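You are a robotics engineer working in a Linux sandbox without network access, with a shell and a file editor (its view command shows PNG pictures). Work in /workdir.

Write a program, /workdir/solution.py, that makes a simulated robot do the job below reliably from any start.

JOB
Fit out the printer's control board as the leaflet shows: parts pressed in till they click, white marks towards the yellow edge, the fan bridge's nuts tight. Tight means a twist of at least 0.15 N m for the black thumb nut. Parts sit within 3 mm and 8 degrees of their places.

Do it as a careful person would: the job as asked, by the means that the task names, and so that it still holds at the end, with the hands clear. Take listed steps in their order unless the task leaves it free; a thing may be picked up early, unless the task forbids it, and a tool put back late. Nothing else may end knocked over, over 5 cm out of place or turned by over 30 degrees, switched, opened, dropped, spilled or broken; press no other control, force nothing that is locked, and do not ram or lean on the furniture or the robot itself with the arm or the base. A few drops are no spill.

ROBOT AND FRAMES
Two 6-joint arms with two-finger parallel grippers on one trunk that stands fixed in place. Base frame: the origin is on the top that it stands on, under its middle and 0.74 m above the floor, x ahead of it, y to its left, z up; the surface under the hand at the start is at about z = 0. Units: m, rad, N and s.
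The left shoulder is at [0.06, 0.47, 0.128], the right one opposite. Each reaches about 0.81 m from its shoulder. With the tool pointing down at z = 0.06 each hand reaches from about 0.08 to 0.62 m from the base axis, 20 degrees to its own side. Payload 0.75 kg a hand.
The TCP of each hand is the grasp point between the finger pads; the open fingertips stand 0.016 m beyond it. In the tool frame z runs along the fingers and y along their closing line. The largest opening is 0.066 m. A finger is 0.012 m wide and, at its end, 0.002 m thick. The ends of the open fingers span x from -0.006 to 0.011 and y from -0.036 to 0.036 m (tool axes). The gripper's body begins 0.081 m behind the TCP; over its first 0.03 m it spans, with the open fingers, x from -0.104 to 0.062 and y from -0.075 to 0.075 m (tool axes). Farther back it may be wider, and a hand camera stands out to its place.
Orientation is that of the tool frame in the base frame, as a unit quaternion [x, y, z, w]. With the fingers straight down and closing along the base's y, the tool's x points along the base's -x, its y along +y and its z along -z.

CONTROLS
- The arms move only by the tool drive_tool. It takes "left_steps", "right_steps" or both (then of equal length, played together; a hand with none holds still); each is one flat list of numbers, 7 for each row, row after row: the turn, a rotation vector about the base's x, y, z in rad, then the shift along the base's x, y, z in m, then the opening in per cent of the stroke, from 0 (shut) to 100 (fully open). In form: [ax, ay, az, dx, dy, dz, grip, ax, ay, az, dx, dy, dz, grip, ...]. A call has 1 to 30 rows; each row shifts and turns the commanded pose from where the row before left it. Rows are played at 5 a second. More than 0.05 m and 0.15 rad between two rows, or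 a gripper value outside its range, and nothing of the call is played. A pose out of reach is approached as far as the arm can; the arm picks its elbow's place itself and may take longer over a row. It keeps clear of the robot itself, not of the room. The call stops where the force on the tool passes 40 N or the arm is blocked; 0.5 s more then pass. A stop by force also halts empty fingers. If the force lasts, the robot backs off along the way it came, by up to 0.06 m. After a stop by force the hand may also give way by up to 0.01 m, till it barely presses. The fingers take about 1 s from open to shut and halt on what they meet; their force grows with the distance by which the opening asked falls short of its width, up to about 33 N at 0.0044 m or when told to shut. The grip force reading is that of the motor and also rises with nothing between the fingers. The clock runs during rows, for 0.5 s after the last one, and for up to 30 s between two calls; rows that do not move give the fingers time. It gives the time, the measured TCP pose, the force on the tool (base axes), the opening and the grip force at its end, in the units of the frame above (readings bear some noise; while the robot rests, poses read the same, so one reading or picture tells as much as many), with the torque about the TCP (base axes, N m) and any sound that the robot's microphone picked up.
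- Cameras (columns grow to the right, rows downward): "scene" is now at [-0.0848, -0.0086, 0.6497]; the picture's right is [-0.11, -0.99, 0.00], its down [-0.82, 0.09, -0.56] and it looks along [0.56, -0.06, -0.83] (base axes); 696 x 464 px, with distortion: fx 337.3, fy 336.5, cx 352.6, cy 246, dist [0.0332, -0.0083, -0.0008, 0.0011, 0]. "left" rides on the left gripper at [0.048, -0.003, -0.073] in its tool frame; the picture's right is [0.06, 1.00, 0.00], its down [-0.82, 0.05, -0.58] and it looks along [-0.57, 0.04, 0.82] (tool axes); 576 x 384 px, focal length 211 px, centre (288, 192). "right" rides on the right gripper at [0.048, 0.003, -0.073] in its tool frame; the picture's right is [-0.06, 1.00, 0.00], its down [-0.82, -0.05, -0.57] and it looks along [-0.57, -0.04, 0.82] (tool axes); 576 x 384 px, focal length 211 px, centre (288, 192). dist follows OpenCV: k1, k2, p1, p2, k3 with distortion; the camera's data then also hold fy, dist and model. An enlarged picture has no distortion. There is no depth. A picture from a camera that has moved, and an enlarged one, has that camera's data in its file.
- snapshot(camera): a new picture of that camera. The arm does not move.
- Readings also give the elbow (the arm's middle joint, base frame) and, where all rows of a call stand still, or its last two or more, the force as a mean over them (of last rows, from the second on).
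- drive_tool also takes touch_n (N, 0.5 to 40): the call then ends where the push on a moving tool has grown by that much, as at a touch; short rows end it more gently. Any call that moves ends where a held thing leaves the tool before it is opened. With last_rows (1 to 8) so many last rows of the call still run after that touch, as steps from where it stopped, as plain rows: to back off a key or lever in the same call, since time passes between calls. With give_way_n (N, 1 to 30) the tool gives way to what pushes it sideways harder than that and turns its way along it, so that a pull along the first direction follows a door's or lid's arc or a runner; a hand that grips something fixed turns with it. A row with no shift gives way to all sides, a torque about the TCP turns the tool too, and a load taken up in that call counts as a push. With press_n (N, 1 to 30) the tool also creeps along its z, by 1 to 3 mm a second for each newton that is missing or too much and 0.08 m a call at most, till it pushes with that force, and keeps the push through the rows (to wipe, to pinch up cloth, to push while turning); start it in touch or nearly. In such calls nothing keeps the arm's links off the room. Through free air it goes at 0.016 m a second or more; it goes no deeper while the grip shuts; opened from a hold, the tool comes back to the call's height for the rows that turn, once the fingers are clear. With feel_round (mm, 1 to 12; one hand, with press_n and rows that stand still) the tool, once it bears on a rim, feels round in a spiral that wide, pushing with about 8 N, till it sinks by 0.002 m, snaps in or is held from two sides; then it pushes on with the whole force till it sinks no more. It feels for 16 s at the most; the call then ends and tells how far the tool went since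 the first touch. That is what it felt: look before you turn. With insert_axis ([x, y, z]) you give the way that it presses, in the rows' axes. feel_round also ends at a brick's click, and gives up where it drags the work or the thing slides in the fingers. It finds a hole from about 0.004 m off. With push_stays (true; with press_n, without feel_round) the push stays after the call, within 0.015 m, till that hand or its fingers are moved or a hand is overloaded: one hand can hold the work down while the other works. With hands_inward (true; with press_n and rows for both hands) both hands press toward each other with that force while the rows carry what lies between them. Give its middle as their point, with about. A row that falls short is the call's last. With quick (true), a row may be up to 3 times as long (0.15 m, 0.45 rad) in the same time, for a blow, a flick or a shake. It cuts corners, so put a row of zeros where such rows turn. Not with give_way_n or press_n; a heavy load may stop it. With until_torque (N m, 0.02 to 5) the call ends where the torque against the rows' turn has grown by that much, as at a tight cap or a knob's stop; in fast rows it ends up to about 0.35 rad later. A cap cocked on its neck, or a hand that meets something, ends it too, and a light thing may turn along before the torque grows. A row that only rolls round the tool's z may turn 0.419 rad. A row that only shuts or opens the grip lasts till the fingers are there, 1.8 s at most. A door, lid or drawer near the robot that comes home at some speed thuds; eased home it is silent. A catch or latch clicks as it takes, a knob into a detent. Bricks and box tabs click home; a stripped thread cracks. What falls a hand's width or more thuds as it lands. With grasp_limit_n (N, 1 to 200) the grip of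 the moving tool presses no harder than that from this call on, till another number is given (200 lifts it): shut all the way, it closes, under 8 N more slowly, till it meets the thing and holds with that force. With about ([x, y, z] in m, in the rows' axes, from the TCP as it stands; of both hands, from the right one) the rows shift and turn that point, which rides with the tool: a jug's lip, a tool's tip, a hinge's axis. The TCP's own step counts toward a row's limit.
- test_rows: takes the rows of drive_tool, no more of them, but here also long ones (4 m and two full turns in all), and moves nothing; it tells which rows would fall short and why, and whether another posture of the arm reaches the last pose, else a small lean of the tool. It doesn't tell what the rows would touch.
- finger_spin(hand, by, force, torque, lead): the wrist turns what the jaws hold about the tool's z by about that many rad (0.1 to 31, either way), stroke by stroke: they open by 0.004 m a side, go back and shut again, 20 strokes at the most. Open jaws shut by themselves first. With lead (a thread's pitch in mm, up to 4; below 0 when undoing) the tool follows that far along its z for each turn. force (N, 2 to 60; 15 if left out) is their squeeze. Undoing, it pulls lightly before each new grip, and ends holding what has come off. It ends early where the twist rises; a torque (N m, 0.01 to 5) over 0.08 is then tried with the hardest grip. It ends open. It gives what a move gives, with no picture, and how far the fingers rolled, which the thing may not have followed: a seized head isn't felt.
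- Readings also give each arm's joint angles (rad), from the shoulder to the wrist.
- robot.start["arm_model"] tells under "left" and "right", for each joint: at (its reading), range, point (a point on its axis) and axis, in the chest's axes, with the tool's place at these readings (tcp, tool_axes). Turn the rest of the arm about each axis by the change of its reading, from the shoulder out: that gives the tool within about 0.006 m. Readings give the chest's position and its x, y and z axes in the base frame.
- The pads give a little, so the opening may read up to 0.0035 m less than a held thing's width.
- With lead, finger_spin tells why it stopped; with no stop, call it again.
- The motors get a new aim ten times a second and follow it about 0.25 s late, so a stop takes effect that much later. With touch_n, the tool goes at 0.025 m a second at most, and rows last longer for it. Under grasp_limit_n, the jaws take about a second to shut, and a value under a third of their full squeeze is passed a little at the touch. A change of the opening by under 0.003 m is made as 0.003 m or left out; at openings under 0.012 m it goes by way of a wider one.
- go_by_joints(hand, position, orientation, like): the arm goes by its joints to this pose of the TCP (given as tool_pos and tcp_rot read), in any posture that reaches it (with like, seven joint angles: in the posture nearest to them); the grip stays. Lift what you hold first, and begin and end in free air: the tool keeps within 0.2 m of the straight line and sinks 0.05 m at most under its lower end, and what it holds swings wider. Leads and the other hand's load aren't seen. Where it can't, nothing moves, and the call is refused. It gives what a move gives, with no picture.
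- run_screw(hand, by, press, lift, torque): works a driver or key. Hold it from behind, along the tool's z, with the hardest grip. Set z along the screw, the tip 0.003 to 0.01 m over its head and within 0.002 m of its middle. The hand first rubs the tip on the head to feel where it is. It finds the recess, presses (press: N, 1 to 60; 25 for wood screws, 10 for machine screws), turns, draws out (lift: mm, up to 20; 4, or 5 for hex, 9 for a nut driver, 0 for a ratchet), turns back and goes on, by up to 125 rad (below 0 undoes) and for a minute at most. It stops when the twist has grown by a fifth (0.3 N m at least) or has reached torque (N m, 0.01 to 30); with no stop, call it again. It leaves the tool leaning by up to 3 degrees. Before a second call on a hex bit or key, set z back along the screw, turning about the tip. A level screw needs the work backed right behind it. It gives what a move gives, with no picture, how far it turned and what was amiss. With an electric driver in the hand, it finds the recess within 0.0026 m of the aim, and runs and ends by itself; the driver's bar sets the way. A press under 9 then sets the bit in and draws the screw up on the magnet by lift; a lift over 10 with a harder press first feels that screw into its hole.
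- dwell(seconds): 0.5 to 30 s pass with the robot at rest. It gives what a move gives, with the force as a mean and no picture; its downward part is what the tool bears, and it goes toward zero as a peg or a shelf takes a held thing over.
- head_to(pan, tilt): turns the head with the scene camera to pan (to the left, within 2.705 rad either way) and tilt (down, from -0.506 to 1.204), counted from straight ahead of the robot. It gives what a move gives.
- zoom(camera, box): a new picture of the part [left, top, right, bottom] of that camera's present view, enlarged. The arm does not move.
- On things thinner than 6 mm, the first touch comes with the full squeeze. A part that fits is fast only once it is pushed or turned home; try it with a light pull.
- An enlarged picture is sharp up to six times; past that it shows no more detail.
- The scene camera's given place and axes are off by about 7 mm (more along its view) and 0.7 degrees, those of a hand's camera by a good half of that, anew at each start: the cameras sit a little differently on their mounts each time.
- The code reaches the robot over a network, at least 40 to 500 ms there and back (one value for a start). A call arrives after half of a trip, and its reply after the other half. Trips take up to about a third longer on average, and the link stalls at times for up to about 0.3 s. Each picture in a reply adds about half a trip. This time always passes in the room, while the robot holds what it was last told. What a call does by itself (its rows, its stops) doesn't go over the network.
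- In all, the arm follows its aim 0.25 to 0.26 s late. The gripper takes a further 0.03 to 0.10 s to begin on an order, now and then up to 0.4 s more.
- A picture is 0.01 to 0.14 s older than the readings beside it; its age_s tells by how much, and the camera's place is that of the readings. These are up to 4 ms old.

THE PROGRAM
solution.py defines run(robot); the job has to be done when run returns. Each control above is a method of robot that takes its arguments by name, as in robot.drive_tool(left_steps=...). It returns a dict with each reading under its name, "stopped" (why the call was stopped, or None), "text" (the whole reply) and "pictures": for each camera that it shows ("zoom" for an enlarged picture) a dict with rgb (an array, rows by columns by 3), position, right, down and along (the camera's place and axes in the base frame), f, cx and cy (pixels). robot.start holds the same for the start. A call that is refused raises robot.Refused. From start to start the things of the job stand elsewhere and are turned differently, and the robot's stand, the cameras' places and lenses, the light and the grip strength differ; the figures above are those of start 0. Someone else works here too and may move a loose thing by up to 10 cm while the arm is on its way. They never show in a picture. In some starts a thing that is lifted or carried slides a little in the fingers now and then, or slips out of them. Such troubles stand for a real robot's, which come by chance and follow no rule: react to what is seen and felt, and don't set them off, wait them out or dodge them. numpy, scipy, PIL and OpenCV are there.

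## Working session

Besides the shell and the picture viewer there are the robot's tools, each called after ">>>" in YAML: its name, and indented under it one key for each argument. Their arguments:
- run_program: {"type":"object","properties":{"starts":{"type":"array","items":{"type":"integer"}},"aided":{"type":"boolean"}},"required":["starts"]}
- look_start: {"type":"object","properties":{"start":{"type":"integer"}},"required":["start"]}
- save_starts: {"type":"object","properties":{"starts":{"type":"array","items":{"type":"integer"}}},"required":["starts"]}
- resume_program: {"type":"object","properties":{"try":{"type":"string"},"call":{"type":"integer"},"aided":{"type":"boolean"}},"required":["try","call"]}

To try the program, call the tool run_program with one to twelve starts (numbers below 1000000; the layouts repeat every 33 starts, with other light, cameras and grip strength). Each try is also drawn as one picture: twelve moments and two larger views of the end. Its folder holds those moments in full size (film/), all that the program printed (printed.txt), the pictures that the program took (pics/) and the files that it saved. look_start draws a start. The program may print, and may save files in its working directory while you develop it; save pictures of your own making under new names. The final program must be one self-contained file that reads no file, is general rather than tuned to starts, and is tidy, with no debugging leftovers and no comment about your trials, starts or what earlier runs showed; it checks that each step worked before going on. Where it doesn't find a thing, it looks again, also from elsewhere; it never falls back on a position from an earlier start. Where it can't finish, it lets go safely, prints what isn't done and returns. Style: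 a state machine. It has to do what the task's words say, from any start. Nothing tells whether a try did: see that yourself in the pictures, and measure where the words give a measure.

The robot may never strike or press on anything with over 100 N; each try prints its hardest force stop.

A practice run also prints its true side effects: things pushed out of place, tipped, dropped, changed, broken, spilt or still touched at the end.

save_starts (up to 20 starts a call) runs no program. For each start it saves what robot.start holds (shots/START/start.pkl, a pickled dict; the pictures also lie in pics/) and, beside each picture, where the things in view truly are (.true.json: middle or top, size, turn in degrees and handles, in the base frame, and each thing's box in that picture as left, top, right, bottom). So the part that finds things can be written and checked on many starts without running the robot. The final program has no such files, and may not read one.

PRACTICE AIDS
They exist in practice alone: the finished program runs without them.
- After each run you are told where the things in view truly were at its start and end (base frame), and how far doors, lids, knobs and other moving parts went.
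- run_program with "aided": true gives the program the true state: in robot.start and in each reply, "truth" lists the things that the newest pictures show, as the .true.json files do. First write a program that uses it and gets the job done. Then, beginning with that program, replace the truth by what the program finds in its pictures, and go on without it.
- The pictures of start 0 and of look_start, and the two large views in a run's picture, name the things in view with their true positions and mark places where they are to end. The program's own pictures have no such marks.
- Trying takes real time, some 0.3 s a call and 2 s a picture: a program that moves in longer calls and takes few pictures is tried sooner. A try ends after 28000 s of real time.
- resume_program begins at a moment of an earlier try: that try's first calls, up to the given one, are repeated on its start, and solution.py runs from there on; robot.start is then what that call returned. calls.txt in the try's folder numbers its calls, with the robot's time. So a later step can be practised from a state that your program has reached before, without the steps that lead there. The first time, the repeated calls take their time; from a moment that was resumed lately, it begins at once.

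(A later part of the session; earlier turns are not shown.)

```bash
cd /workdir; cat src/90_job.py
```

```text
# ---------------------------------------------------------------------------------------------
# The job
# ---------------------------------------------------------------------------------------------

# Tries to land a part, in mm beside its seat along the camera's view, where that camera judges worst.
ASIDES = (0, 0, 0, 1.2, -1.2, 2.2, -2.2)


class Job:
    """The state machine. Each state is a method that does one step, checks it, and returns the next state."""
    MOST_FAILURES = 14  # for one part
    TWIST = 0.26        # N m to which the nuts are tightened
    WRIST_RANGE = 2.7   # rad that the wrist rolls each way to turn them

    def __init__(self, robot):
        self.bench = Bench(robot)
        self.rig, self.room, self.finder = self.bench.rig, self.bench.room, Finder(self.bench)
        self.todo = list(PLAN)
        self.planner = None     # for the part in hand
        self.part = None
        self.last_seen = None   # where that part was, if it has been lost
        self.arm = None         # the arm that last held it
        self.grasp = None       # with which the other hand is to take it over
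        self.seat = None        # its pose in the board's frame when it is fitted
        self.board_in_doubt = False
        self.failures = self.passes = self.presses = self.clicks = self.strokes = 0

    def run(self, state):
        while state is not None:
            try:
                state = state()
            except Trouble as trouble:
                print(f"{state.__name__}: {trouble}")
                self.failures += 1
                state = self.recover if self.failures < self.MOST_FAILURES else self.give_up

    # ----- getting ready

    def prepare(self):
        bench = self.bench
        for arm in self.rig.arms:
            self.rig.follow(arm, arm.line(forward(arm.name, arm.home), 35), 1)
        bench.find_board()
        for arm in self.rig.arms:
            bench.calibrate(arm)
        self.finder.survey()
        return self.locate_bridge

    def locate_bridge(self):
        """The bridge lies among the small parts, so the hands have to know where."""
        if self.finder.find(BRIDGE) is None:
            self.failures += self.MOST_FAILURES // 2
            raise Trouble("the fan bridge is not to be found")
        return self.begin_part

    def begin_part(self):
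        if not self.todo:
            return self.finish
        self.planner = Planner(self.bench, *self.todo[0])
        self.part = self.last_seen = self.seat = None
        self.failures = self.strokes = 0
        return self.find

    def end_part(self):
        self.bench.parts.remove(self.part)
        self.bench.fitted.append((self.part.kind, self.seat))
        self.todo.pop(0)
        return self.begin_part

    # ----- getting a part into the right hand, the right way round

    def find(self):
        planner = self.planner
        self.part = self.finder.find(planner.kind, self.last_seen)
        if self.part is None:
            self.failures += self.MOST_FAILURES // 2
            raise Trouble(f"no {planner.kind.name} is to be found")
        if planner.kind is NUT:  # it goes on the nearest free stud
            self.todo.sort(key=lambda step: norm(carry(self.bench.board, step[1]) - self.part.middle))
            planner.seat, planner.targets = shift(self.todo[0][1]), {}
        return self.pick

    def lose(self, why):
        """Forgets the part, but not where it was."""
        part, self.part, self.seat, self.strokes = self.part, None, None, 0
        self.last_seen = np.r_[part.middle[:2], BOARD_HEIGHT + 10 if over_board(self.bench.board, part.middle) else 10]
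        self.bench.parts.remove(part)
        if part.holder is not None:
            part.holder.load = None
        raise Trouble(f"the {part.kind.name} {why}")

    def take(self, arm, grasp, back):
        """Closes a hand on the part, after a look from `back` mm short of it."""
        rig, bench, part = self.rig, self.bench, self.part
        loose, goal = part.holder is None, part.pose @ grasp.closing
        arm.grip, away = min(FULL_OPENING, grasp.width + 2 * SPARE), -goal[:3, 2]
        self.room.approach(arm, goal @ shift(-back * Z), *([30 * Z + 15 * away] * loose), 35 * away)
        expected = part.pose
        astray = np.eye(4) if loose else bench.compare_hands(part, arm)
        if not bench.watch(arm, part, 0.04, 2.5, astray=astray):
            rig.withdraw(arm, 40 * away)
            if loose:
                self.lose("is not where it was")
            raise Trouble(f"the other hand does not see the {part.kind.name}")
        if loose:
            bench.ground(part)
        moved = gap(expected, part.pose, part.kind.shape.middle)
        if norm(moved[3:]) > (10 if loose else 7) or norm(moved[:3]) > (12 if loose else 7) * DEG:
            rig.withdraw(arm, 40 * away)
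            raise Trouble(f"the {part.kind.name} is not as it was")
        rig.settle(arm, part.pose @ grasp.closing @ shift(-(back - 2) * Z), 1.2, 3.0, 2)
        rig.move(arm, part.pose @ grasp.closing, 5)
        rig.settle(arm, part.pose @ grasp.closing, 0.9, 0.8, 3)
        floor = hand_clearance(arm.tool[None], np.array([grasp.width]), SPARE, bench.floors())[0] if loose else np.inf
        if floor < 2.5 and carry(part.pose, part.kind.body.hull)[:, 2].max() - carry(arm.tool, TIP)[2] < 7:
            rig.move(arm, shift(-(max(0, floor) + 1) * Z) @ arm.tool)
        error = gap(part.pose @ grasp.closing, arm.tool, TIP)[3:] @ goal[:3, :3]
        rig.set_grip(arm, 0)
        if not -4.5 < arm.opening - grasp.width < 2.5 or arm.opening < 1:
            rig.set_grip(arm, grasp.width + 2 * SPARE + 3)
            rig.withdraw(arm, 45 * away)
            if loose:
                self.lose("was missed")
            raise Trouble(f"the other hand missed the {part.kind.name}")
        if not loose:
            part.holder.load = None
        part.pinch(arm, shift(-error * (1, 0, 1)) @ inverse(grasp.tool))

    def pick(self):
        part, self.passes, self.seat = self.part, 0, None
        try:
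            arm, grasp = self.planner.first_grasp(part)
        except Trouble:
            self.lose("cannot be taken as it seems to lie")
        self.bench.make_way(arm)
        self.take(arm, grasp, 17)
        self.rig.withdraw(arm, 40 * Z, 8)
        return self.inspect

    def inspect(self):
        """Sees how the part sits in the hand, and decides how to go on."""
        part = self.part
        self.measure_hold(0.07, 1.5)
        _, hold, self.grasp = self.planner.onward(part.holder, self.planner.hold(part), FETCHING_OUT + 1 + self.failures)
        if hold is None or self.grasp is not None and self.passes >= 4:
            return self.put_down
        if self.grasp is not None:
            return self.hand_over
        self.seat, self.clicks, self.presses, self.strokes = self.planner.best_seat(part), self.rig.clicks, 0, 0
        return {BRIDGE: self.lay_bridge, NUT: self.start_nut}.get(part.kind, self.insert)

    def measure_hold(self, angle, distance, picture=None):
        part, arm = self.part, self.part.holder
        if arm.opening < 1:
            self.lose("has slipped out")
        if self.bench.watch(arm, part, angle, distance, picture) or self.bench.watch(arm, part, 0.2, 4.0):
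            return
        if part.kind is not BRIDGE:
            picture = arm.close_up(around(carry(arm.tool, TIP), part.kind.shape.radius + 15))
            near, _ = patch_near(picture, part.kind.colour, carry(inverse(arm.mount), TIP), 30)
            fit = locate(picture, part.kind, near, self.bench.covers(arm, part))
            if fit.good:
                anew = sighted(part.kind, arm, fit)
                part.pose, part.covariance, part.sure = anew.pose, anew.covariance, 0.0
                return
        raise Trouble(f"the {part.kind.name} is not to be made out in the hand")

    def hand_over(self):
        part, grasp, giver = self.part, self.grasp, self.part.holder
        taker = self.rig.other(giver)
        self.passes += 1
        self.bench.make_way(giver)
        self.room.travel(giver, self.planner.meeting(part, grasp))
        self.take(taker, grasp, 20)
        self.rig.set_grip(giver, giver.opening + 1.2 + 2 * SPARE)
        self.rig.withdraw(giver, -60 * giver.tool[:3, 2], 8)
        return self.inspect

    def let_go(self, spare, back=22):
        part, arm = self.part, self.part.holder
        self.rig.relax(arm)
        part.place, part.holder, arm.load, self.arm = part.pose, None, None, arm
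        part.loosen(1.5 * DEG, 0.7)
        self.rig.set_grip(arm, arm.opening + 1.2 + 2 * spare)
        if back:
            self.rig.withdraw(arm, -back * arm.tool[:3, 2], 5)

    def set_down(self):
        arm = self.part.holder
        self.bench.make_way(arm)
        goal = self.planner.resting_place(self.part)
        self.room.approach(arm, shift(6 * Z) @ goal, 40 * Z)
        self.rig.settle(arm, goal, 3, 1, 2)
        self.let_go(SPARE)
        self.rig.withdraw(arm, 30 * Z)

    def put_down(self):
        """Sets the part down in the open, to take it anew."""
        self.set_down()
        self.lose("had to be set down")

    # ----- pressing a part in

    def see_socket(self, arm, picture, hidden):
        """The seat's pose in the base frame, as this picture shows it."""
        bench, pivot = self.bench, self.seat[:3, 3]
        matcher, expected = Matcher(picture, BOARD, None, hidden), inverse(arm.pose) @ bench.board
        spread = 1.5 * bench.calibration.spread(arm, pivot)
        fit = matcher.track(expected, spread + doubt(0.004, 1), pivot, 3, 0.5)
        if fit.edges < 0.62:
            fit = max(fit, matcher.track(expected, spread + doubt(0.016, 4), pivot, 5, 0.62), key=lambda fit: fit.score)
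        if fit.edges < 0.35:
            self.board_in_doubt = True
            raise Trouble("the socket is not to be made out")
        if fit.edges > 0.5:
            bench.note_board(arm.pose @ fit.pose, pivot)
        return arm.pose @ fit.pose @ self.seat

    def socket_picture(self, arm):
        return arm.close_up(np.vstack([around(carry(self.bench.board, self.seat[:3, 3]), 32), carry(self.part.pose, self.part.kind.shape.hull)]))

    def sight(self, aside=0.0):
        """Sees the held part and its socket in one picture. Returns the seat's pose, so many mm off along the view."""
        arm = self.part.holder
        picture = self.socket_picture(arm)
        self.measure_hold(0.03, 0.7, picture)
        socket = self.see_socket(arm, picture, self.bench.covers(arm))
        return shift(aside * unit((socket - arm.pose)[:3, 3] * (1, 1, 0))) @ socket

    def offset(self, socket):
        """The held part's turn from its seat, and where the end of its stem is from the socket's mouth."""
        end = (0, 0, -self.part.kind.stem)
        T = inverse(socket) @ self.part.pose
        return turn_vector(T[:3, :3]), carry(T, end)

    def hover(self, socket, height):
        """The tool's pose that holds the end of the part's stem so high over the socket's mouth."""
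        return socket @ shift((self.part.kind.stem + height) * Z) @ inverse(self.part.place)

    def bring(self, rim):
        """Brings the held part over a rim that lies so high over its socket's mouth."""
        arm = self.part.holder
        self.bench.make_way(arm)
        self.room.approach(arm, self.hover(self.bench.board @ self.seat, rim + 7), 45 * Z, 25 * Z)

    def land(self, rim, points, aside):
        """Lowers the held part gently on that rim, steering by some points of it. Returns the seat's pose."""
        rig, part, arm = self.rig, self.part, self.part.holder
        socket = self.sight(aside)
        rig.settle(arm, self.hover(socket, rim + 2.5), 0.55, 1.5, 7, carry(part.place, points))
        rig.move(arm, self.hover(socket, rim - 1.5), 2)
        rig.push(arm, carry(part.pose, np.mean(points, 0)), [-4 * socket[:3, 2]] * 3)
        return socket

    def lift_off(self, rim, socket):
        arm = self.part.holder
        self.rig.relax(arm)
        self.rig.withdraw(arm, (5 + max(0, rim - self.offset(socket)[1][2])) * Z, 3)

    def insert(self):
        part, arm = self.part, self.part.holder
        self.bring(0)
        for aside in ASIDES:
            self.land(0, [(0, 0, -part.kind.stem)], aside)
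            socket = self.sight(aside)
            if self.push_in(socket):
                return self.release
            _, at = self.offset(socket)
            if -2.6 < at[2] < 2.5:  # it stands on the socket's rim, which tells how far from the camera it is
                ray = unit(part.middle - arm.pose[:3, 3])
                part.pose = shift(ray * np.clip((at[2] + 0.4) / -(ray @ socket[:3, 2]), -2, 3)) @ part.pose
            self.lift_off(0, socket)
        raise Trouble(f"the {part.kind.name} does not go in")

    def push_in(self, socket):
        """Pushes harder and harder, as long as the part goes straight in. Says whether it is in."""
        rig, part, arm = self.rig, self.part, self.part.holder
        (turned, first), bias = self.offset(socket), np.zeros(3)
        astray = norm(first[:2]) + 10 * abs(turned[2])
        if rig.clicks > self.clicks or astray > (2.6 if first[2] < -1.8 else 1.5):
            return rig.clicks > self.clicks
        for force in (9, 14, 18, 22, 25):
            sway = np.r_[-socket[:3, :3] @ (turned + bias), 0, 0, 0]
            stopped = rig.push(arm, carry(part.pose, (0, 0, 0)), [-force * socket[:3, 2]] * 3, [sway] * 3)["stopped"]
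            turned, at = self.offset(socket)
            bias += 0.7 * (turned - np.clip(turned, -1 * DEG, 1 * DEG))
            if rig.clicks > self.clicks:
                return True
            stuck = at[2] > -3.2 and at[2] > max(-1.8, first[2] - 0.6) or at[2] > -2.5 and force > 14
            if stopped or norm((at - first)[:2]) > 2.5 or stuck and (force > 9 or astray > 0.9):
                return False
        return True

    def release(self):
        self.let_go(RELEASE)
        return self.check

    def see_placed(self, angle=0.04):
        """Looks at the part that has been let go. Returns its seat's pose in the base frame."""
        bench, part, arm = self.bench, self.part, self.arm
        picture = self.socket_picture(arm)
        if not (bench.watch(arm, part, angle, 1.5, picture) or bench.watch(arm, part, 0.15, 4.0, picture)):
            self.rig.withdraw(arm, 40 * Z)
            self.board_in_doubt = True
            if self.is_fixed():
                raise Trouble(f"the {part.kind.name} is not to be made out at its place")
            self.lose("is not at its place")
        return self.see_socket(arm, picture, bench.covers(arm) + in_view(arm, [(part.kind.body, part.pose)]))

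    def misfit(self):
        """The turn and shift of the part that has been let go from its seat."""
        placed = inverse(self.see_placed()) @ self.part.pose
        return min((gap(np.eye(4), placed @ S) for S in self.part.kind.symmetry), key=lambda error: norm(error[:3]))

    def is_fixed(self):
        """Whether the part has clicked, or the nut is well on its thread."""
        return self.seat is not None and (self.strokes > 2 if self.part.kind is NUT else self.rig.clicks > self.clicks)

    def check(self):
        """Looks whether the part sits home; it is pressed on till it has clicked and stands straight."""
        error, clicked = self.misfit(), self.rig.clicks > self.clicks
        if norm(error[3:5]) > 2.7 or norm(error[:3]) > 14 * DEG or self.presses == 2 and not clicked:
            self.rig.withdraw(self.arm, 40 * Z)
            raise Trouble(f"the {self.part.kind.name} does not sit home")
        if clicked and (norm(error[:3]) < 4.5 * DEG or self.presses):
            self.rig.withdraw(self.arm, 30 * Z)
            return self.end_part
        return self.press

    def press(self):
        """Presses the part home with the shut fingertips."""
        rig, part, arm = self.rig, self.part, self.arm
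        top, down, clicks = carry(part.pose, part.kind.top), -self.bench.board[:3, 2], rig.clicks
        self.presses += 1
        rig.set_grip(arm, 0)
        over = shift(top - carry(arm.tool, TIP)) @ arm.tool
        rig.move(arm, shift(4 * Z) @ over, 6)
        rig.settle(arm, shift(3 * Z) @ over, 0.8, 1.5, 3)
        rig.move(arm, shift(-1 * Z) @ over, 2)
        for force in (10, 17, 23, 28)[:2 if clicks > self.clicks else None]:
            sway = np.r_[gap(arm.tool, over)[:3], 0, 0, 0]
            if rig.push(arm, carry(arm.tool, TIP), [force * down] * 4, [sway] * 4)["stopped"] or rig.clicks > clicks:
                break
        rig.relax(arm)
        rig.withdraw(arm, 20 * Z, 6)
        rig.set_grip(arm, 30)
        part.loosen(2 * DEG, 2)
        return self.check

    # ----- the bridge and its nuts

    def lay_bridge(self):
        rig, part, arm = self.rig, self.part, self.part.holder
        self.bring(STUD)
        for aside in ASIDES:
            socket = self.land(STUD, [(0, y, 0) for _, y, _ in POSTS], aside)
            for _ in range(5):
                height = self.offset(socket)[1][2]
                rig.push(arm, part.middle, [-4 * socket[:3, 2]] * 3, [np.r_[gap(part.pose, socket)[:3], 0, 0, 0]] * 3)
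                if self.offset(socket)[1][2] > height - 0.6:
                    break
            socket = self.sight()
            if self.offset(socket)[1][2] < 2.5:
                self.let_go(RELEASE + 1)
                rig.withdraw(arm, 25 * Z)
                return self.check_bridge
            self.lift_off(STUD, socket)
        raise Trouble("the fan bridge does not go over its studs")

    def check_bridge(self):
        error = self.misfit()
        if norm(error[3:5]) > 3.5 or error[5] > 4.5 or norm(error[:3]) > 2.5 * DEG:
            raise Trouble("the fan bridge sits askew")
        return self.end_part

    def start_nut(self):
        """Sets the nut on its stud and gives it a first turn; a short one, if it is not held on the wrist's axis."""
        part, arm = self.part, self.part.holder
        self.bring(STUD_END)
        for aside in ASIDES:
            self.land(STUD_END, [(0, 0, 0)], aside)
            socket = self.sight(aside)
            if norm(self.offset(socket)[1][:2]) < 1.3:
                wobble = norm(part.place[:2, 3]) + lean(part.place) / DEG
                stroke = 2 * np.arcsin(3 / wobble) if wobble > 3 else np.inf
                self.rig.roll(arm, min(stroke, self.WRIST_RANGE - arm.motors[5]), 0.2, until_torque=0.15)
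                socket = self.sight(aside)
                if norm(self.offset(socket)[1][:2]) < 1.8:
                    self.strokes, part.sure = 1, np.inf
                    return self.screw
            self.lift_off(STUD_END, socket)
        raise Trouble("the nut does not find its stud")

    def regrip(self, roll):
        """Takes the nut anew, square to its stud, with the wrist rolled to this angle. Returns the nut's height."""
        rig, part = self.rig, self.part
        if part.holder is not None:
            self.let_go(8, 0)
        arm = self.arm

        def grip_pose(seat, height, roll):
            joints = backward(arm.name, arm.eased(seat @ pose(DOWN, (0, 0, height + 4 + TIP[2]))))
            return forward(arm.name, np.r_[joints[:5], roll])

        seat = self.bench.board @ self.seat
        above = grip_pose(seat, np.clip(self.offset(seat)[1][2], 0, STUD_END) + 12, arm.joints[5])
        if norm(gap(arm.tool, above)[3:]) > 35:
            self.bench.make_way(arm)
            self.room.travel(arm, backward(arm.name, arm.eased(shift(30 * Z) @ above)))
        rig.move(arm, above)
        rig.relax(arm)
        rig.roll(arm, roll - arm.motors[5])
        seat = self.see_placed(0.15)
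        turned, at = self.offset(seat)
        if norm(at[:2]) > 3 or lean(pose(DOWN) @ inverse(seat) @ part.pose) > 15 * DEG:
            self.strokes = 0
            raise Trouble("the nut is off its stud")
        part.place = seat @ pose(spin(2, turned[2]), at[2] * Z)
        rig.settle(arm, grip_pose(seat, np.clip(at[2] - 1, 0, STUD_END), arm.joints[5]), 0.6, 1.3, 4, [TIP[2] * Z])
        rig.set_grip(arm, 0)
        part.pinch(arm, inverse(arm.tool) @ part.pose)
        if abs(arm.opening - 22.5) > 2.5:
            raise Trouble("the fingers missed the nut")
        return at[2]

    def screw(self):
        """Turns the nut on by one stroke of the wrist."""
        height = self.regrip(-self.WRIST_RANGE)
        rig, arm = self.rig, self.arm
        self.strokes += 1
        if height > max(5, STUD_END + 3 - 0.6 * self.strokes):
            self.strokes = 0
            raise Trouble("the nut does not take the thread")
        if self.strokes > 16:
            raise Trouble("the nut does not get tight")
        rig.push(arm, self.part.middle, [-(3 if self.strokes < 4 else 0.1) * Z] * 2)
        return self.screw if rig.roll(arm, 2 * self.WRIST_RANGE, 0.3, until_torque=0.13) else self.tighten

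    def tighten(self):
        """Turns on by small steps, till the nut holds against the twist."""
        arm, twists = self.arm, [0.0, 0.0]
        while arm.motors[5] < self.WRIST_RANGE + 0.1 and len(twists) < 14:
            self.rig.roll(arm, 0.05)
            twists.append(-arm.torque @ arm.tool[:3, 2])
            if min(twists[-2:]) > self.TWIST or np.sum(np.array(twists) > 0.75 * self.TWIST) > 6:
                self.let_go(8)
                return self.check_nut
        return self.screw

    def check_nut(self):
        """A nut that is tight before it is down has jammed, and is undone by a stroke."""
        if self.offset(self.see_placed(0.15))[1][2] < (4.6 if self.strokes > 5 else 3.5):
            self.rig.withdraw(self.arm, 30 * Z)
            return self.end_part
        self.regrip(self.WRIST_RANGE)
        self.rig.roll(self.arm, -2 * self.WRIST_RANGE, 0.3)
        self.strokes = 1
        raise Trouble("the nut had jammed")

    # ----- when things go wrong

    def recover(self):
        if self.bench.leaflet is None:
            return self.prepare
        if self.planner is None:
            return self.locate_bridge
        self.planner.whim, self.planner.targets = 0.1 * self.failures, {}
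        for arm in self.rig.arms:
            self.rig.relax(arm)
        part = self.part
        if part is not None and part.holder is not None and (self.strokes or self.is_fixed()):
            self.let_go(8 if part.kind is NUT else RELEASE)
        self.draw_back()
        if self.board_in_doubt:
            self.board_in_doubt = False
            self.bench.follow_board()
        if part is None:
            return self.find
        part.loosen(3 * DEG, 2)
        if part.holder is not None:
            return self.put_down if self.failures % 4 == 0 and part.holder.opening > 1 else self.inspect
        if self.strokes or self.is_fixed():
            part.place = self.bench.board @ self.seat @ shift(max(0, STUD_END - self.strokes) * Z * (part.kind is NUT))
            return self.screw if part.kind is NUT else self.check_again
        return self.pick

    def draw_back(self):
        """Takes the hands away from the board and from each other."""
        for arm in self.rig.arms:
            tips, other = carry(arm.tool, TIP), self.rig.other(arm)
            if arm.load is None and other.load is not None and norm(tips - other.load.middle) < 70:
                self.rig.set_grip(arm, max(arm.grip, arm.opening + 2 * SPARE))
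                self.rig.withdraw(arm, -50 * arm.tool[:3, 2])
            elif over_board(self.bench.board, tips) and tips[2] < BOARD_HEIGHT + 70:
                self.rig.withdraw(arm, 25 * Z)

    def check_again(self):
        """Looks from elsewhere at a part that has clicked, but did not seem to sit home."""
        self.arm = self.finder.look_at(self.part.middle, (125, 200), earlier=[self.arm.pose]) or self.arm
        error = self.misfit()
        if norm(error[3:]) < 3.5 and norm(error[:3]) < 8 * DEG:
            return self.end_part
        self.seat = None
        raise Trouble(f"the {self.part.kind.name} has to come out again")

    def give_up(self):
        """Lets go of everything, and says what is left."""
        print("Not done:", ", ".join(kind.name for kind, _ in self.todo))
        with contextlib.suppress(Trouble):
            if self.part is not None and self.part.holder is not None:
                self.set_down()
        return self.finish

    def finish(self):
        for arm in self.rig.arms:
            with contextlib.suppress(Trouble):
                self.bench.park(arm)
        return None


def run(robot):
    job = Job(robot)
    job.run(job.prepare)
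```

```bash
cd /workdir; cat src/70_survey.py src/75_finder.py
```

```text
# ---------------------------------------------------------------------------------------------
# Looking at the bench
# ---------------------------------------------------------------------------------------------

MAT_COLOUR = np.array([0.64, 0.71, 0.77])


def in_view(camera, things):
    """Shapes with poses in the base frame, as poses in a camera's frame."""
    return [(shape, inverse(camera.pose) @ place) for shape, place in things]


def around(point, reach):
    """Corners of a flat box about a point."""
    return point + reach * np.array(list(itertools.product((-1, 1), (-1, 1), (-0.6, 0.6))))


@dataclass(eq=False)
class Part:
    kind: Kind
    place: np.ndarray       # its pose in the base frame or, while it is held, in the tool's
    covariance: np.ndarray  # of that pose, in its own axes about its middle
    holder: Arm = None
    sure: float = 0.0       # evidence that it is this way round, and not flipped

    @property
    def pose(self):
        return self.place if self.holder is None else self.holder.tool @ self.place

    @pose.setter
    def pose(self, value):
        self.place = value if self.holder is None else inverse(self.holder.tool) @ value

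    @property
    def middle(self):
        return carry(self.pose, self.kind.shape.middle)

    def loosen(self, angle, distance):
        """Allows for its having moved by so much."""
        self.covariance = self.covariance + doubt(angle, distance) ** 2

    def flip(self):
        axes = twice(self.kind.flip)
        self.place, self.covariance, self.sure = self.place @ self.kind.flip, axes.T @ self.covariance @ axes, -self.sure

    def pinch(self, arm, place):
        """An arm has taken it; the fingers have centred it and turned it into their line."""
        kept = twice(place).T @ np.diag([0, 1, 0, 1, 0, 1]) @ twice(place)
        self.place, self.covariance, self.holder, arm.load = place, kept @ self.covariance @ kept.T, arm, self
        self.loosen(2 * DEG, 0.5)


class Bench:
    """What is known of the board and of the parts about it."""

    def __init__(self, robot):
        self.rig = Rig(robot)
        self.room = Room(self.rig)
        self.calibration = None
        self.mat = self.leaflet = None  # their poses; the mat's frame is the board's where that first stood
        self.parts = []     # loose and held parts that have been recognised
        self.fitted = []    # kinds, with their poses in the board's frame
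        self.spots = []     # patches that have not been looked at closely

    @property
    def board(self):
        return self.calibration.board

    def mounted(self):
        """The fitted parts, as shapes with poses."""
        return [(kind.body, self.board @ seat) for kind, seat in self.fitted]

    def covers(self, camera, subject=None, astray=np.eye(4)):
        """What may hide a part from a camera or, with no part given, the board. The other hand may be `astray`."""
        things = [(shape, place if arm is camera else astray @ place) for arm in self.rig.arms for shape, place in arm.fingers()]
        things += self.mounted()
        things += [(PALM, arm.tool) for arm in self.rig.arms if arm is not camera]
        things += [(part.kind.body, part.pose) for part in self.parts if part is not subject and part.holder is not None]
        if subject is not None and self.calibration is not None:
            things += [(BOARD_BODY, self.board @ shift(-1.5 * Z)), (HOLDERS, self.mat)]
        return in_view(camera, things)

    def floors(self):
        return [(TABLE, self.mat @ shift(-BOARD_HEIGHT * Z)), (MAT, self.mat)]

    def afloat(self, kind, place, floors=None):
        """How far a part at this pose would be from what it could rest on; below zero it would sink in."""
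        corners = carry(place, kind.shape.hull)
        floors = floors or self.floors() + [(BOARD_BODY, self.board)] + self.mounted()
        return float(min(shape.distance(carry(inverse(T), corners)).min() for shape, T in floors))

    def park(self, arm):
        if np.abs(arm.joints - arm.home).max() > 0.1:
            self.room.travel(arm, arm.home)

    def make_way(self, arm):
        """Takes the other arm out of this one's way."""
        self.park(self.rig.other(arm))

    def balance(self, camera, picture):
        """Sets a camera's white from the mat beside the board."""
        spots = np.array([(x, side * y, 8 - BOARD_HEIGHT) for x in range(-130, 131, 20) for y in range(150, 351, 20) for side in (-1, 1)])
        spots = carry(inverse(picture.camera) @ self.board, spots)
        u, v = picture.project(spots[picture.shows(spots)]).astype(int).T
        colours = cv2.blur(picture.rgb, (3, 3))[v, u]
        colours = colours[colours.sum(1) >= np.percentile(colours.sum(1), 50)] if len(colours) > 30 else []
        if len(colours):
            camera.white = camera.white * np.median(colours, 0) / MAT_COLOUR

    def spot_board(self):
        """Finds the board with the scene camera, among the green patches in view."""
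        scene = self.rig.scene
        overview = scene.snapshot()
        green = (colour_maps(overview.rgb)[COLOURS.index("board")] > 0.5).astype("u1")
        _, _, stats, middles = cv2.connectedComponentsWithStats(cv2.morphologyEx(green, cv2.MORPH_CLOSE, np.ones((5, 5))))
        yellow = cv2.dilate(colour_maps(overview.rgb)[COLOURS.index("gold")], np.ones((5, 5)))
        patches = [(np.sum(yellow[top:top + height + 5, left:left + width] > 0.5) / area, middle)
                   for (left, top, width, height, area), middle in zip(stats[1:], middles[1:]) if area > 800]
        for (_, middle), angle in itertools.product(sorted(patches, key=lambda patch: -patch[0])[:4], (0, -8 * DEG, 8 * DEG)):
            guess = pose(spin(2, angle), on_plane(overview, middle, BOARD_HEIGHT))
            picture = scene.close_up(carry(guess, BOARD.hull * 1.25))
            fit = Matcher(picture, BOARD, None).track(inverse(scene.pose) @ guess, doubt(0.04, 10), tries=5, enough=0.5)
            if fit.edges > 0.4:
                seen = scene.pose @ fit.pose
                return overview, fit, pose(spin(2, np.arctan2(seen[1, 0], seen[0, 0])), (*seen[:2, 3], BOARD_HEIGHT))
        raise Trouble("the board is not in view")

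    def find_board(self):
        overview, fit, self.mat = self.spot_board()
        self.calibration = Calibration(self.rig, self.mat)
        self.calibration.see_board(self.rig.scene, fit, BOARD.middle)
        self.balance(self.rig.scene, overview)
        self.find_leaflet()

    def follow_board(self):
        """Looks whether the board has been shifted, and where to."""
        for arm in self.rig.arms:
            self.park(arm)
        _, fit, level = self.spot_board()
        if norm(gap(self.board, level)[3:5]) > 2 or angle_between(self.board, level) > 1 * DEG:
            self.calibration.board = shift((*(level - self.board)[:2, 3], 0)) @ self.board
            self.calibration.allow_board_shift(20)
            self.calibration.see_board(self.rig.scene, fit, BOARD.middle)
            self.room.furnish(self.board, self.leaflet)

    def note_board(self, seen, pivot):
        """Follows the board where the work on it has shifted it a little."""
        step = gap(self.board, seen, pivot) * (0, 0, 0.4, 0.7, 0.7, 0)
        if norm(step[3:]) > 1.2:
            self.calibration.board = nudge(step, carry(self.board, pivot)) @ self.board
            self.room.furnish(self.board, self.leaflet)

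    def find_leaflet(self):
        """Finds the foot of the leaflet, which stands behind the board."""
        picture = self.rig.scene.snapshot()
        grid = np.stack(np.meshgrid(np.arange(150.0, 330, 2), np.arange(-500.0, 500, 2), [-BOARD_HEIGHT]), -1)[:, :, 0]
        pixels = picture.project(carry(inverse(picture.camera) @ self.board, grid)).astype("f")
        _, saturation, value = cv2.split(cv2.cvtColor(cv2.remap(picture.rgb, pixels, None, cv2.INTER_LINEAR), cv2.COLOR_RGB2HSV))
        white = cv2.morphologyEx(((saturation < 0.14) & (value > 0.6)).astype("u1"), cv2.MORPH_OPEN, np.ones((3, 3)))
        count, labels, stats, _ = cv2.connectedComponentsWithStats(white)
        if count < 2 or stats[1:, 4].max() < 2000:
            raise Trouble("the leaflet is not in view")
        sheet = grid[labels == 1 + stats[1:, 4].argmax()]
        foot = np.percentile(sheet[:, 0], 1)
        across = sheet[sheet[:, 0] < foot + 25, 1]
        self.leaflet = self.board @ shift((foot - 2, (across.min() + across.max()) / 2, -BOARD_HEIGHT))
        self.room.furnish(self.board, self.leaflet)

    def see_board(self, camera, picture, pivot=BOARD.middle):
        """Fits the board to a picture and learns from it. Returns the fit, or None."""
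        fit = Matcher(picture, BOARD, None, self.covers(camera)).track(
            inverse(camera.pose) @ self.board, 1.5 * self.calibration.spread(camera, pivot), pivot, tries=4, enough=0.5)
        if fit.edges < 0.4 or fit.seen < 150:
            return None
        self.calibration.see_board(camera, fit, pivot)
        self.room.furnish(self.board, self.leaflet)
        return fit

    def see_fingers(self, arm):
        """Learns from the fingertips where the hand's camera sits."""
        tips, expected = finger_ends(arm.opening), inverse(arm.mount)
        picture = arm.close_up(carry(arm.tool, [(x, y * (arm.opening / 2 + 18), z) for x, z in ((16, 20), (-10, -5)) for y in (-1, 1)]))
        fit = Matcher(picture, tips, carry(expected, TIP)).track(expected, doubt(0.008, 2.5), TIP, tries=4, enough=0.4)
        if fit.edges > 0.25:
            self.calibration.see_fingers(arm, fit)

    def viewpoints(self, arm, target, distances, count=600):
        """Random postures in which the hand's camera sees a point just above its fingers."""
        up, bearing = np.arcsin(RANDOM.uniform(np.sin(38 * DEG), 1, count)), RANDOM.uniform(-np.pi, np.pi, count)
        eyes = shift(target) @ np.tile(np.eye(4), (count, 1, 1))
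        eyes[:, :3, :3] = spin(2, bearing) @ spin(1, np.pi / 2 + up) @ spin(2, RANDOM.uniform(-np.pi, np.pi, count))
        eyes[:, :3, 3] -= eyes[:, :3, 2] * RANDOM.uniform(*distances, (count, 1))
        tools = eyes @ pose(spin(0, -24 * DEG)) @ inverse(arm.mount)
        postures = backward(arm.name, tools)
        postures = postures[(leeway(postures) > 0.1) & (postures[:, 2] > 0.5) & (postures[:, 4] > 0.65)]
        postures = postures[self.room.clearance(arm, postures) > 25]
        eyes, clear = (forward(arm.name, postures) @ arm.mount)[:, :3, 3], np.ones(len(postures), bool)
        for shape, place in ((BOARD_BODY, self.board), (LEAFLET, self.leaflet), (BASES, np.eye(4))):
            start = carry(inverse(place), target)
            clear &= shape.cast(start, carry(inverse(place), eyes) - start)[0] > 1
        return postures[clear] if clear.any() else postures

    def calibrate(self, arm):
        """Looks at the board from several postures, to learn how the arm truly stands."""
        arm.grip, seen = FULL_OPENING, 0
        for attempt in range(12):
            postures = self.viewpoints(arm, carry(self.board, 10 * Z), (170, 420))
            postures = postures[np.argsort(np.abs(postures - arm.joints).max(1))[:60]]
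            merit = [self.calibration.gain(arm, joints) - 0.5 * np.abs(joints - arm.joints).max() for joints in postures]
            self.room.travel(arm, postures[np.argmax(merit)])
            if attempt == 0:
                self.balance(arm, arm.snapshot())
            seen += self.see_board(arm, arm.close_up(carry(self.board, BOARD.hull * 1.15))) is not None
            if seen == 6:
                self.park(arm)
                for opening in (60, 22):
                    self.rig.set_grip(arm, opening)
                    self.see_fingers(arm)
                self.mat = self.board
                return
        raise Trouble(f"the {arm.name} camera does not find the board")

    def watch(self, camera, part, angle, distance, picture=None, astray=np.eye(4)):
        """Looks at a part that may have moved by so much, and brings its pose up to date. Says whether it was seen."""
        shape = part.kind.shape
        if picture is None:
            picture = camera.close_up(around(part.middle, shape.radius + 2 * distance))
        expected = inverse(camera.pose) @ part.pose
        matcher = Matcher(picture, shape, carry(expected, shape.middle), self.covers(camera, part, astray), 8 + 2 * distance)
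        fit = matcher.track(expected, doubt(angle, distance))
        if part.kind.flip is not None and part.sure < 150 and fit.fair:
            flipped = matcher.track(fit.pose @ part.kind.flip, doubt(0.03, 0.7), tries=1)
            part.sure += fit.score - flipped.score
            if part.sure < 0:
                part.flip()
                fit, expected = flipped, expected @ part.kind.flip
        if not fit.fair:
            return False
        still, moved = (fit.weighed(expected, part.covariance + doubt(share * angle, share * distance) ** 2, shape.middle)
                        for share in (0.2, 2.0))
        if moved[2] > still[2] + 2:
            seen, part.covariance, _ = moved
        elif camera is part.holder:  # a look from the same side tells nothing new of the distance
            seen, part.covariance, _ = fit.weighed(expected, part.covariance + doubt(0.2 * angle, 0.2 * distance) ** 2, shape.middle, 0.04)
        else:
            seen, part.covariance, _ = still
        part.pose = camera.pose @ seen
        return True

    def ground(self, part):
        """Draws a loose part's pose towards what it rests on."""
        height, up = self.afloat(part.kind, part.pose, self.floors()), np.r_[0, 0, 0, part.pose[2, :3]]
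        variance = up @ part.covariance @ up + 1.0
        if height ** 2 < 9 * variance:
            gain = part.covariance @ up / variance
            part.place = part.place @ nudge(-gain * height, part.kind.shape.middle)
            part.covariance = part.covariance - np.outer(gain, gain) * variance

    def compare_hands(self, part, taker):
        """Sees the other hand's fingers beside a held part, and gives the part the pose that it has for that hand.

        Returns that correction."""
        giver, tips, spread = part.holder, finger_ends(taker.opening), doubt(0.012, 2.0)
        picture = giver.close_up(np.vstack([carry(taker.tool, (tips.hull + tips.hull.clip((-2, -99, 16), (8, 99, 16))) / 2),
                                            around(part.middle, part.kind.shape.radius)]))
        self.watch(giver, part, 0.05, 1.0, picture)
        seen, covariance = inverse(giver.pose) @ taker.tool, spread ** 2
        hidden = in_view(giver, giver.fingers() + [(part.kind.body, part.pose)])
        fit = Matcher(picture, tips, carry(seen, TIP), hidden).track(seen, spread, TIP, enough=0.45)
        if fit.edges > 0.33:
            seen, covariance, _ = fit.weighed(seen, covariance, TIP, 0.02)
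        held = inverse(giver.pose @ seen) @ part.pose
        carried = twice(held).T @ lever(carry(held, part.kind.shape.middle) - TIP)
        part.pose, part.covariance = taker.tool @ held, part.covariance + carried @ covariance @ carried.T
        part.loosen(0.5 * DEG, 0.3)
        return taker.tool @ inverse(giver.pose @ seen)
# ---------------------------------------------------------------------------------------------
# Finding parts
# ---------------------------------------------------------------------------------------------

KINDS = list(dict.fromkeys(kind for kind, _ in PLAN))


def usual_area(kind):
    """About how much of its own colour a part shows."""
    if kind is BRIDGE:
        return 1500.0
    size = kind.body.solids[0][0].max(0) - kind.body.solids[0][0].min(0)
    return max(250.0, 0.6 * float(size @ np.roll(size, 1)))


def sighted(kind, camera, fit):
    """A part that is known from this one fit."""
    seen, covariance, _ = fit.weighed(fit.pose, doubt(0.1, 5) ** 2, kind.shape.middle)
    return Part(kind, camera.pose @ seen, covariance + doubt(0.7 * DEG, 1.3) ** 2)


class Finder:
    """Seeks patches of colour with all cameras, and recognises them from close by."""

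    def __init__(self, bench):
        self.bench, self.rig, self.room = bench, bench.rig, bench.room
        self.dismissed = []

    def scan(self, camera, picture):
        """Brings the patches up to date from a picture."""
        bench = self.bench
        known = [(MAST, np.eye(4)), (BASES, np.eye(4)), (LEAFLET, bench.leaflet), (FITTINGS, bench.board)] + bench.mounted()
        known += [(part.kind.body, part.pose) for part in bench.parts if part.holder is not None]
        known += [thing for arm in self.rig.arms for thing in arm.fingers() + [(PALM, arm.tool)] * (arm is not camera)]
        for spot in find_spots(picture, known, bench.board):
            same = [old for old in bench.spots if old.colour == spot.colour and norm(old.at - spot.at) < 22]
            explained = any(part.kind.body.distance(carry(inverse(part.pose), spot.at)) < 12 for part in bench.parts)
            if not explained and all(old.area < 1.5 * spot.area for old in same):
                bench.spots = [old for old in bench.spots if old not in same] + [spot]

    def survey(self):
        """Looks over the whole bench with the scene camera."""
        for arm in self.rig.arms:
            self.bench.park(arm)
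        self.bench.spots = []
        for x, y in itertools.product((170, 450), (-460, -155, 155, 460)):
            self.scan(self.rig.scene, self.rig.scene.close_up(around((x, y, 10), (165, 175, 30))))

    def look_at(self, target, distances, slope=57 * DEG, earlier=()):
        """Brings a hand's camera to look at a point, from another side than earlier cameras. Returns that arm, or None."""
        for arm in sorted(self.rig.arms, key=lambda arm: norm(SHOULDERS[arm.name] - target)):
            if arm.load is not None:
                continue
            self.bench.make_way(arm)
            postures = self.bench.viewpoints(arm, target, distances, 2500)
            if len(postures):
                eyes = (forward(arm.name, postures) @ arm.mount)[:, :3, 3] - target
                cost = 0.5 * np.abs(postures - arm.joints).max(1) + ((np.arcsin(unit(eyes)[:, 2]) - slope) / (12 * DEG)) ** 2
                cost += (np.linalg.norm(eyes, axis=1) - distances[0]) / 60
                for camera in earlier:
                    cost += 12 * np.maximum(0, unit(eyes) @ unit(camera[:3, 3] - target) - 0.7)
                arm.grip = FULL_OPENING
                self.room.travel(arm, postures[cost.argmin()])
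                return arm
        return None

    def look_around(self, target):
        arm = self.look_at(target, (230, 300), 65 * DEG)
        if arm is not None:
            self.scan(arm, arm.snapshot())

    def examine(self, spot):
        """Looks closely at a patch, from up to three sides, and notes the part that it is, if any."""
        bench = self.bench
        bench.spots.remove(spot)
        wanted = [kind for kind in KINDS if kind.colour == spot.colour and kind is not BRIDGE
                  and sum(kind is k for k, _ in PLAN) > sum(kind is k for k, _ in bench.fitted)]
        at, cameras, best = spot.at, [], None
        for attempt in range(3):
            arm = self.look_at(at, (125, 220), earlier=cameras)
            if arm is None:
                break
            cameras.append(arm.pose)
            found = self.identify(arm, wanted, at, best)
            if found is not None:
                part, fit = found
                agreed = best is not None and best.kind is part.kind and norm(best.middle - part.middle) < 5 and min(
                    angle_between(best.pose @ S @ F, part.pose) for S in part.kind.symmetry for F in (np.eye(4), part.kind.flip)
                    if F is not None) < 10 * DEG
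                if agreed or fit.edges > 0.7 and fit.colour > 0.6:
                    return self.note(part)
                best, at = part, np.r_[part.middle[:2], at[2]]
            elif best is None and (attempt or spot.area < 100):
                break
        self.dismissed.append(spot)

    def identify(self, arm, kinds, at, guess):
        """The part of one of these kinds that the hand's camera shows near a point, and its fit; or None."""
        bench, size = self.bench, max(kind.shape.radius for kind in kinds)
        picture = arm.close_up(around(at, size + 18))
        near, area = patch_near(picture, kinds[0].colour, carry(inverse(arm.pose), at), size + 18)
        if area < 10:
            return None
        near = self.on_bench(picture, near, at[2])
        picture = arm.close_up(around(carry(arm.pose, near), size + 2))
        hidden = bench.covers(arm, kinds)
        fits = [(kind, locate(picture, kind, near, hidden)) for kind in kinds]
        if guess is not None:
            matcher = Matcher(picture, guess.kind.shape, near, hidden)
            fits.append((guess.kind, matcher.track(inverse(arm.pose) @ guess.pose, doubt(0.08, 3))))
        fits = [(kind, fit) for kind, fit in fits if fit.good and fit.score > 60 and fit.seen > 2.5 * kind.shape.radius
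                and -12 < bench.afloat(kind, arm.pose @ fit.pose) < 8]
        if not fits:
            return None
        kind, fit = max(fits, key=lambda pair: pair[1].score)
        return sighted(kind, arm, fit), fit

    def on_bench(self, picture, near, height):
        """Moves a point along its line of sight to the height at which a part's middle would be there."""
        at = on_plane(picture, picture.project(near), height)
        if height < 30:
            on_mat = MAT.distance(carry(inverse(self.bench.mat), (*at[:2], 4))) < 0
            at = on_plane(picture, picture.project(near), 18 if on_mat else 10)
        return carry(inverse(picture.camera), at)

    def note(self, part):
        bench, to_part = self.bench, inverse(part.pose)
        bench.parts = [old for old in bench.parts if norm(old.middle - part.middle) > 15] + [part]
        bench.spots = [spot for spot in bench.spots if part.kind.body.distance(carry(to_part, spot.at)) > 10]

    def examine_bridge(self, spot):
        """Fits the bridge, in any direction, to a patch that may be one of its fans or both."""
        bench = self.bench
        bench.spots.remove(spot)
        self.dismissed.append(spot)
        arm = self.look_at(spot.at, (220, 280), 68 * DEG)
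        if arm is None:
            return
        picture = arm.close_up(around(spot.at, (150, 150, 20)))
        matcher, fits = Matcher(picture, BRIDGE.shape, None, bench.covers(arm, spot)), []
        heights = [spot.at[2]] + [BOARD_HEIGHT + 30, BOARD_HEIGHT + 48] * over_board(bench.board, spot.at)
        for height, angle, fan in itertools.product(heights, np.arange(0, np.pi, 12 * DEG), (-30, 0, 30)):
            middle = self.on_bench(picture, carry(inverse(arm.pose), spot.at), height)
            T = pose(arm.pose[:3, :3].T @ spin(2, angle), middle) @ shift((0, fan, -10))
            fits.append((matcher.cues.scorer(T, matcher.sight(T, 150, 200))(np.zeros((1, 6)), middle, 2.0)[0], T))
        fits = [matcher.track(T, doubt(0.07, 5)) for _, T in sorted(fits, key=lambda pair: -pair[0])[:4]]
        fit = max(fits, key=lambda fit: fit.score)
        if fit.good and fit.seen > 300:
            self.dismissed.remove(spot)
            self.note(sighted(BRIDGE, arm, fit))

    def looks(self, near):
        """Ever wider searches for patches."""
        if near is not None:
            yield self.look_around(near)
        yield None
        for _ in range(2):
            yield self.survey()
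            board = self.bench.board
            places = [carry(board, (x, y, 10 - BOARD_HEIGHT)) for x, y in ((125, 90), (125, -90), (0, 170), (0, -170))]
            places += [carry(board, 10 * Z)] + [np.array([x, side * y, 10.0]) for side in (-1, 1)
                                                for x, y in ((130, 120), (170, 330), (400, 330), (560, 330), (400, 570), (170, 620))]
            for place in places if near is None else sorted(places, key=lambda place: norm(place - near)):
                yield self.look_around(place)
            self.dismissed = []

    def find(self, kind, near=None):
        """A loose part of this kind, or None; `near` is where one was last seen."""
        bench = self.bench

        def known():
            return [part for part in bench.parts if part.kind is kind]

        def odds(spot):
            away = norm(spot.at - (bench.board[:3, 3] if near is None else near))
            unlikely = away / 200 if near is not None else max(0.0, away - 450) / 200 + 1.5 * over_board(bench.board, spot.at)
            return abs(np.log(spot.area / usual_area(kind))) + unlikely

        if known():
            return known()[0]
        for count, _ in enumerate(self.looks(near)):
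            for _ in range(4):
                spots = [spot for spot in bench.spots if spot.colour == kind.colour and odds(spot) < 1.5 + 0.5 * count
                         and not any(old.colour == spot.colour and norm(old.at - spot.at) < 15 for old in self.dismissed)]
                if not spots:
                    break
                (self.examine_bridge if kind is BRIDGE else self.examine)(min(spots, key=odds))
                if known():
                    return known()[0]
        return None
```

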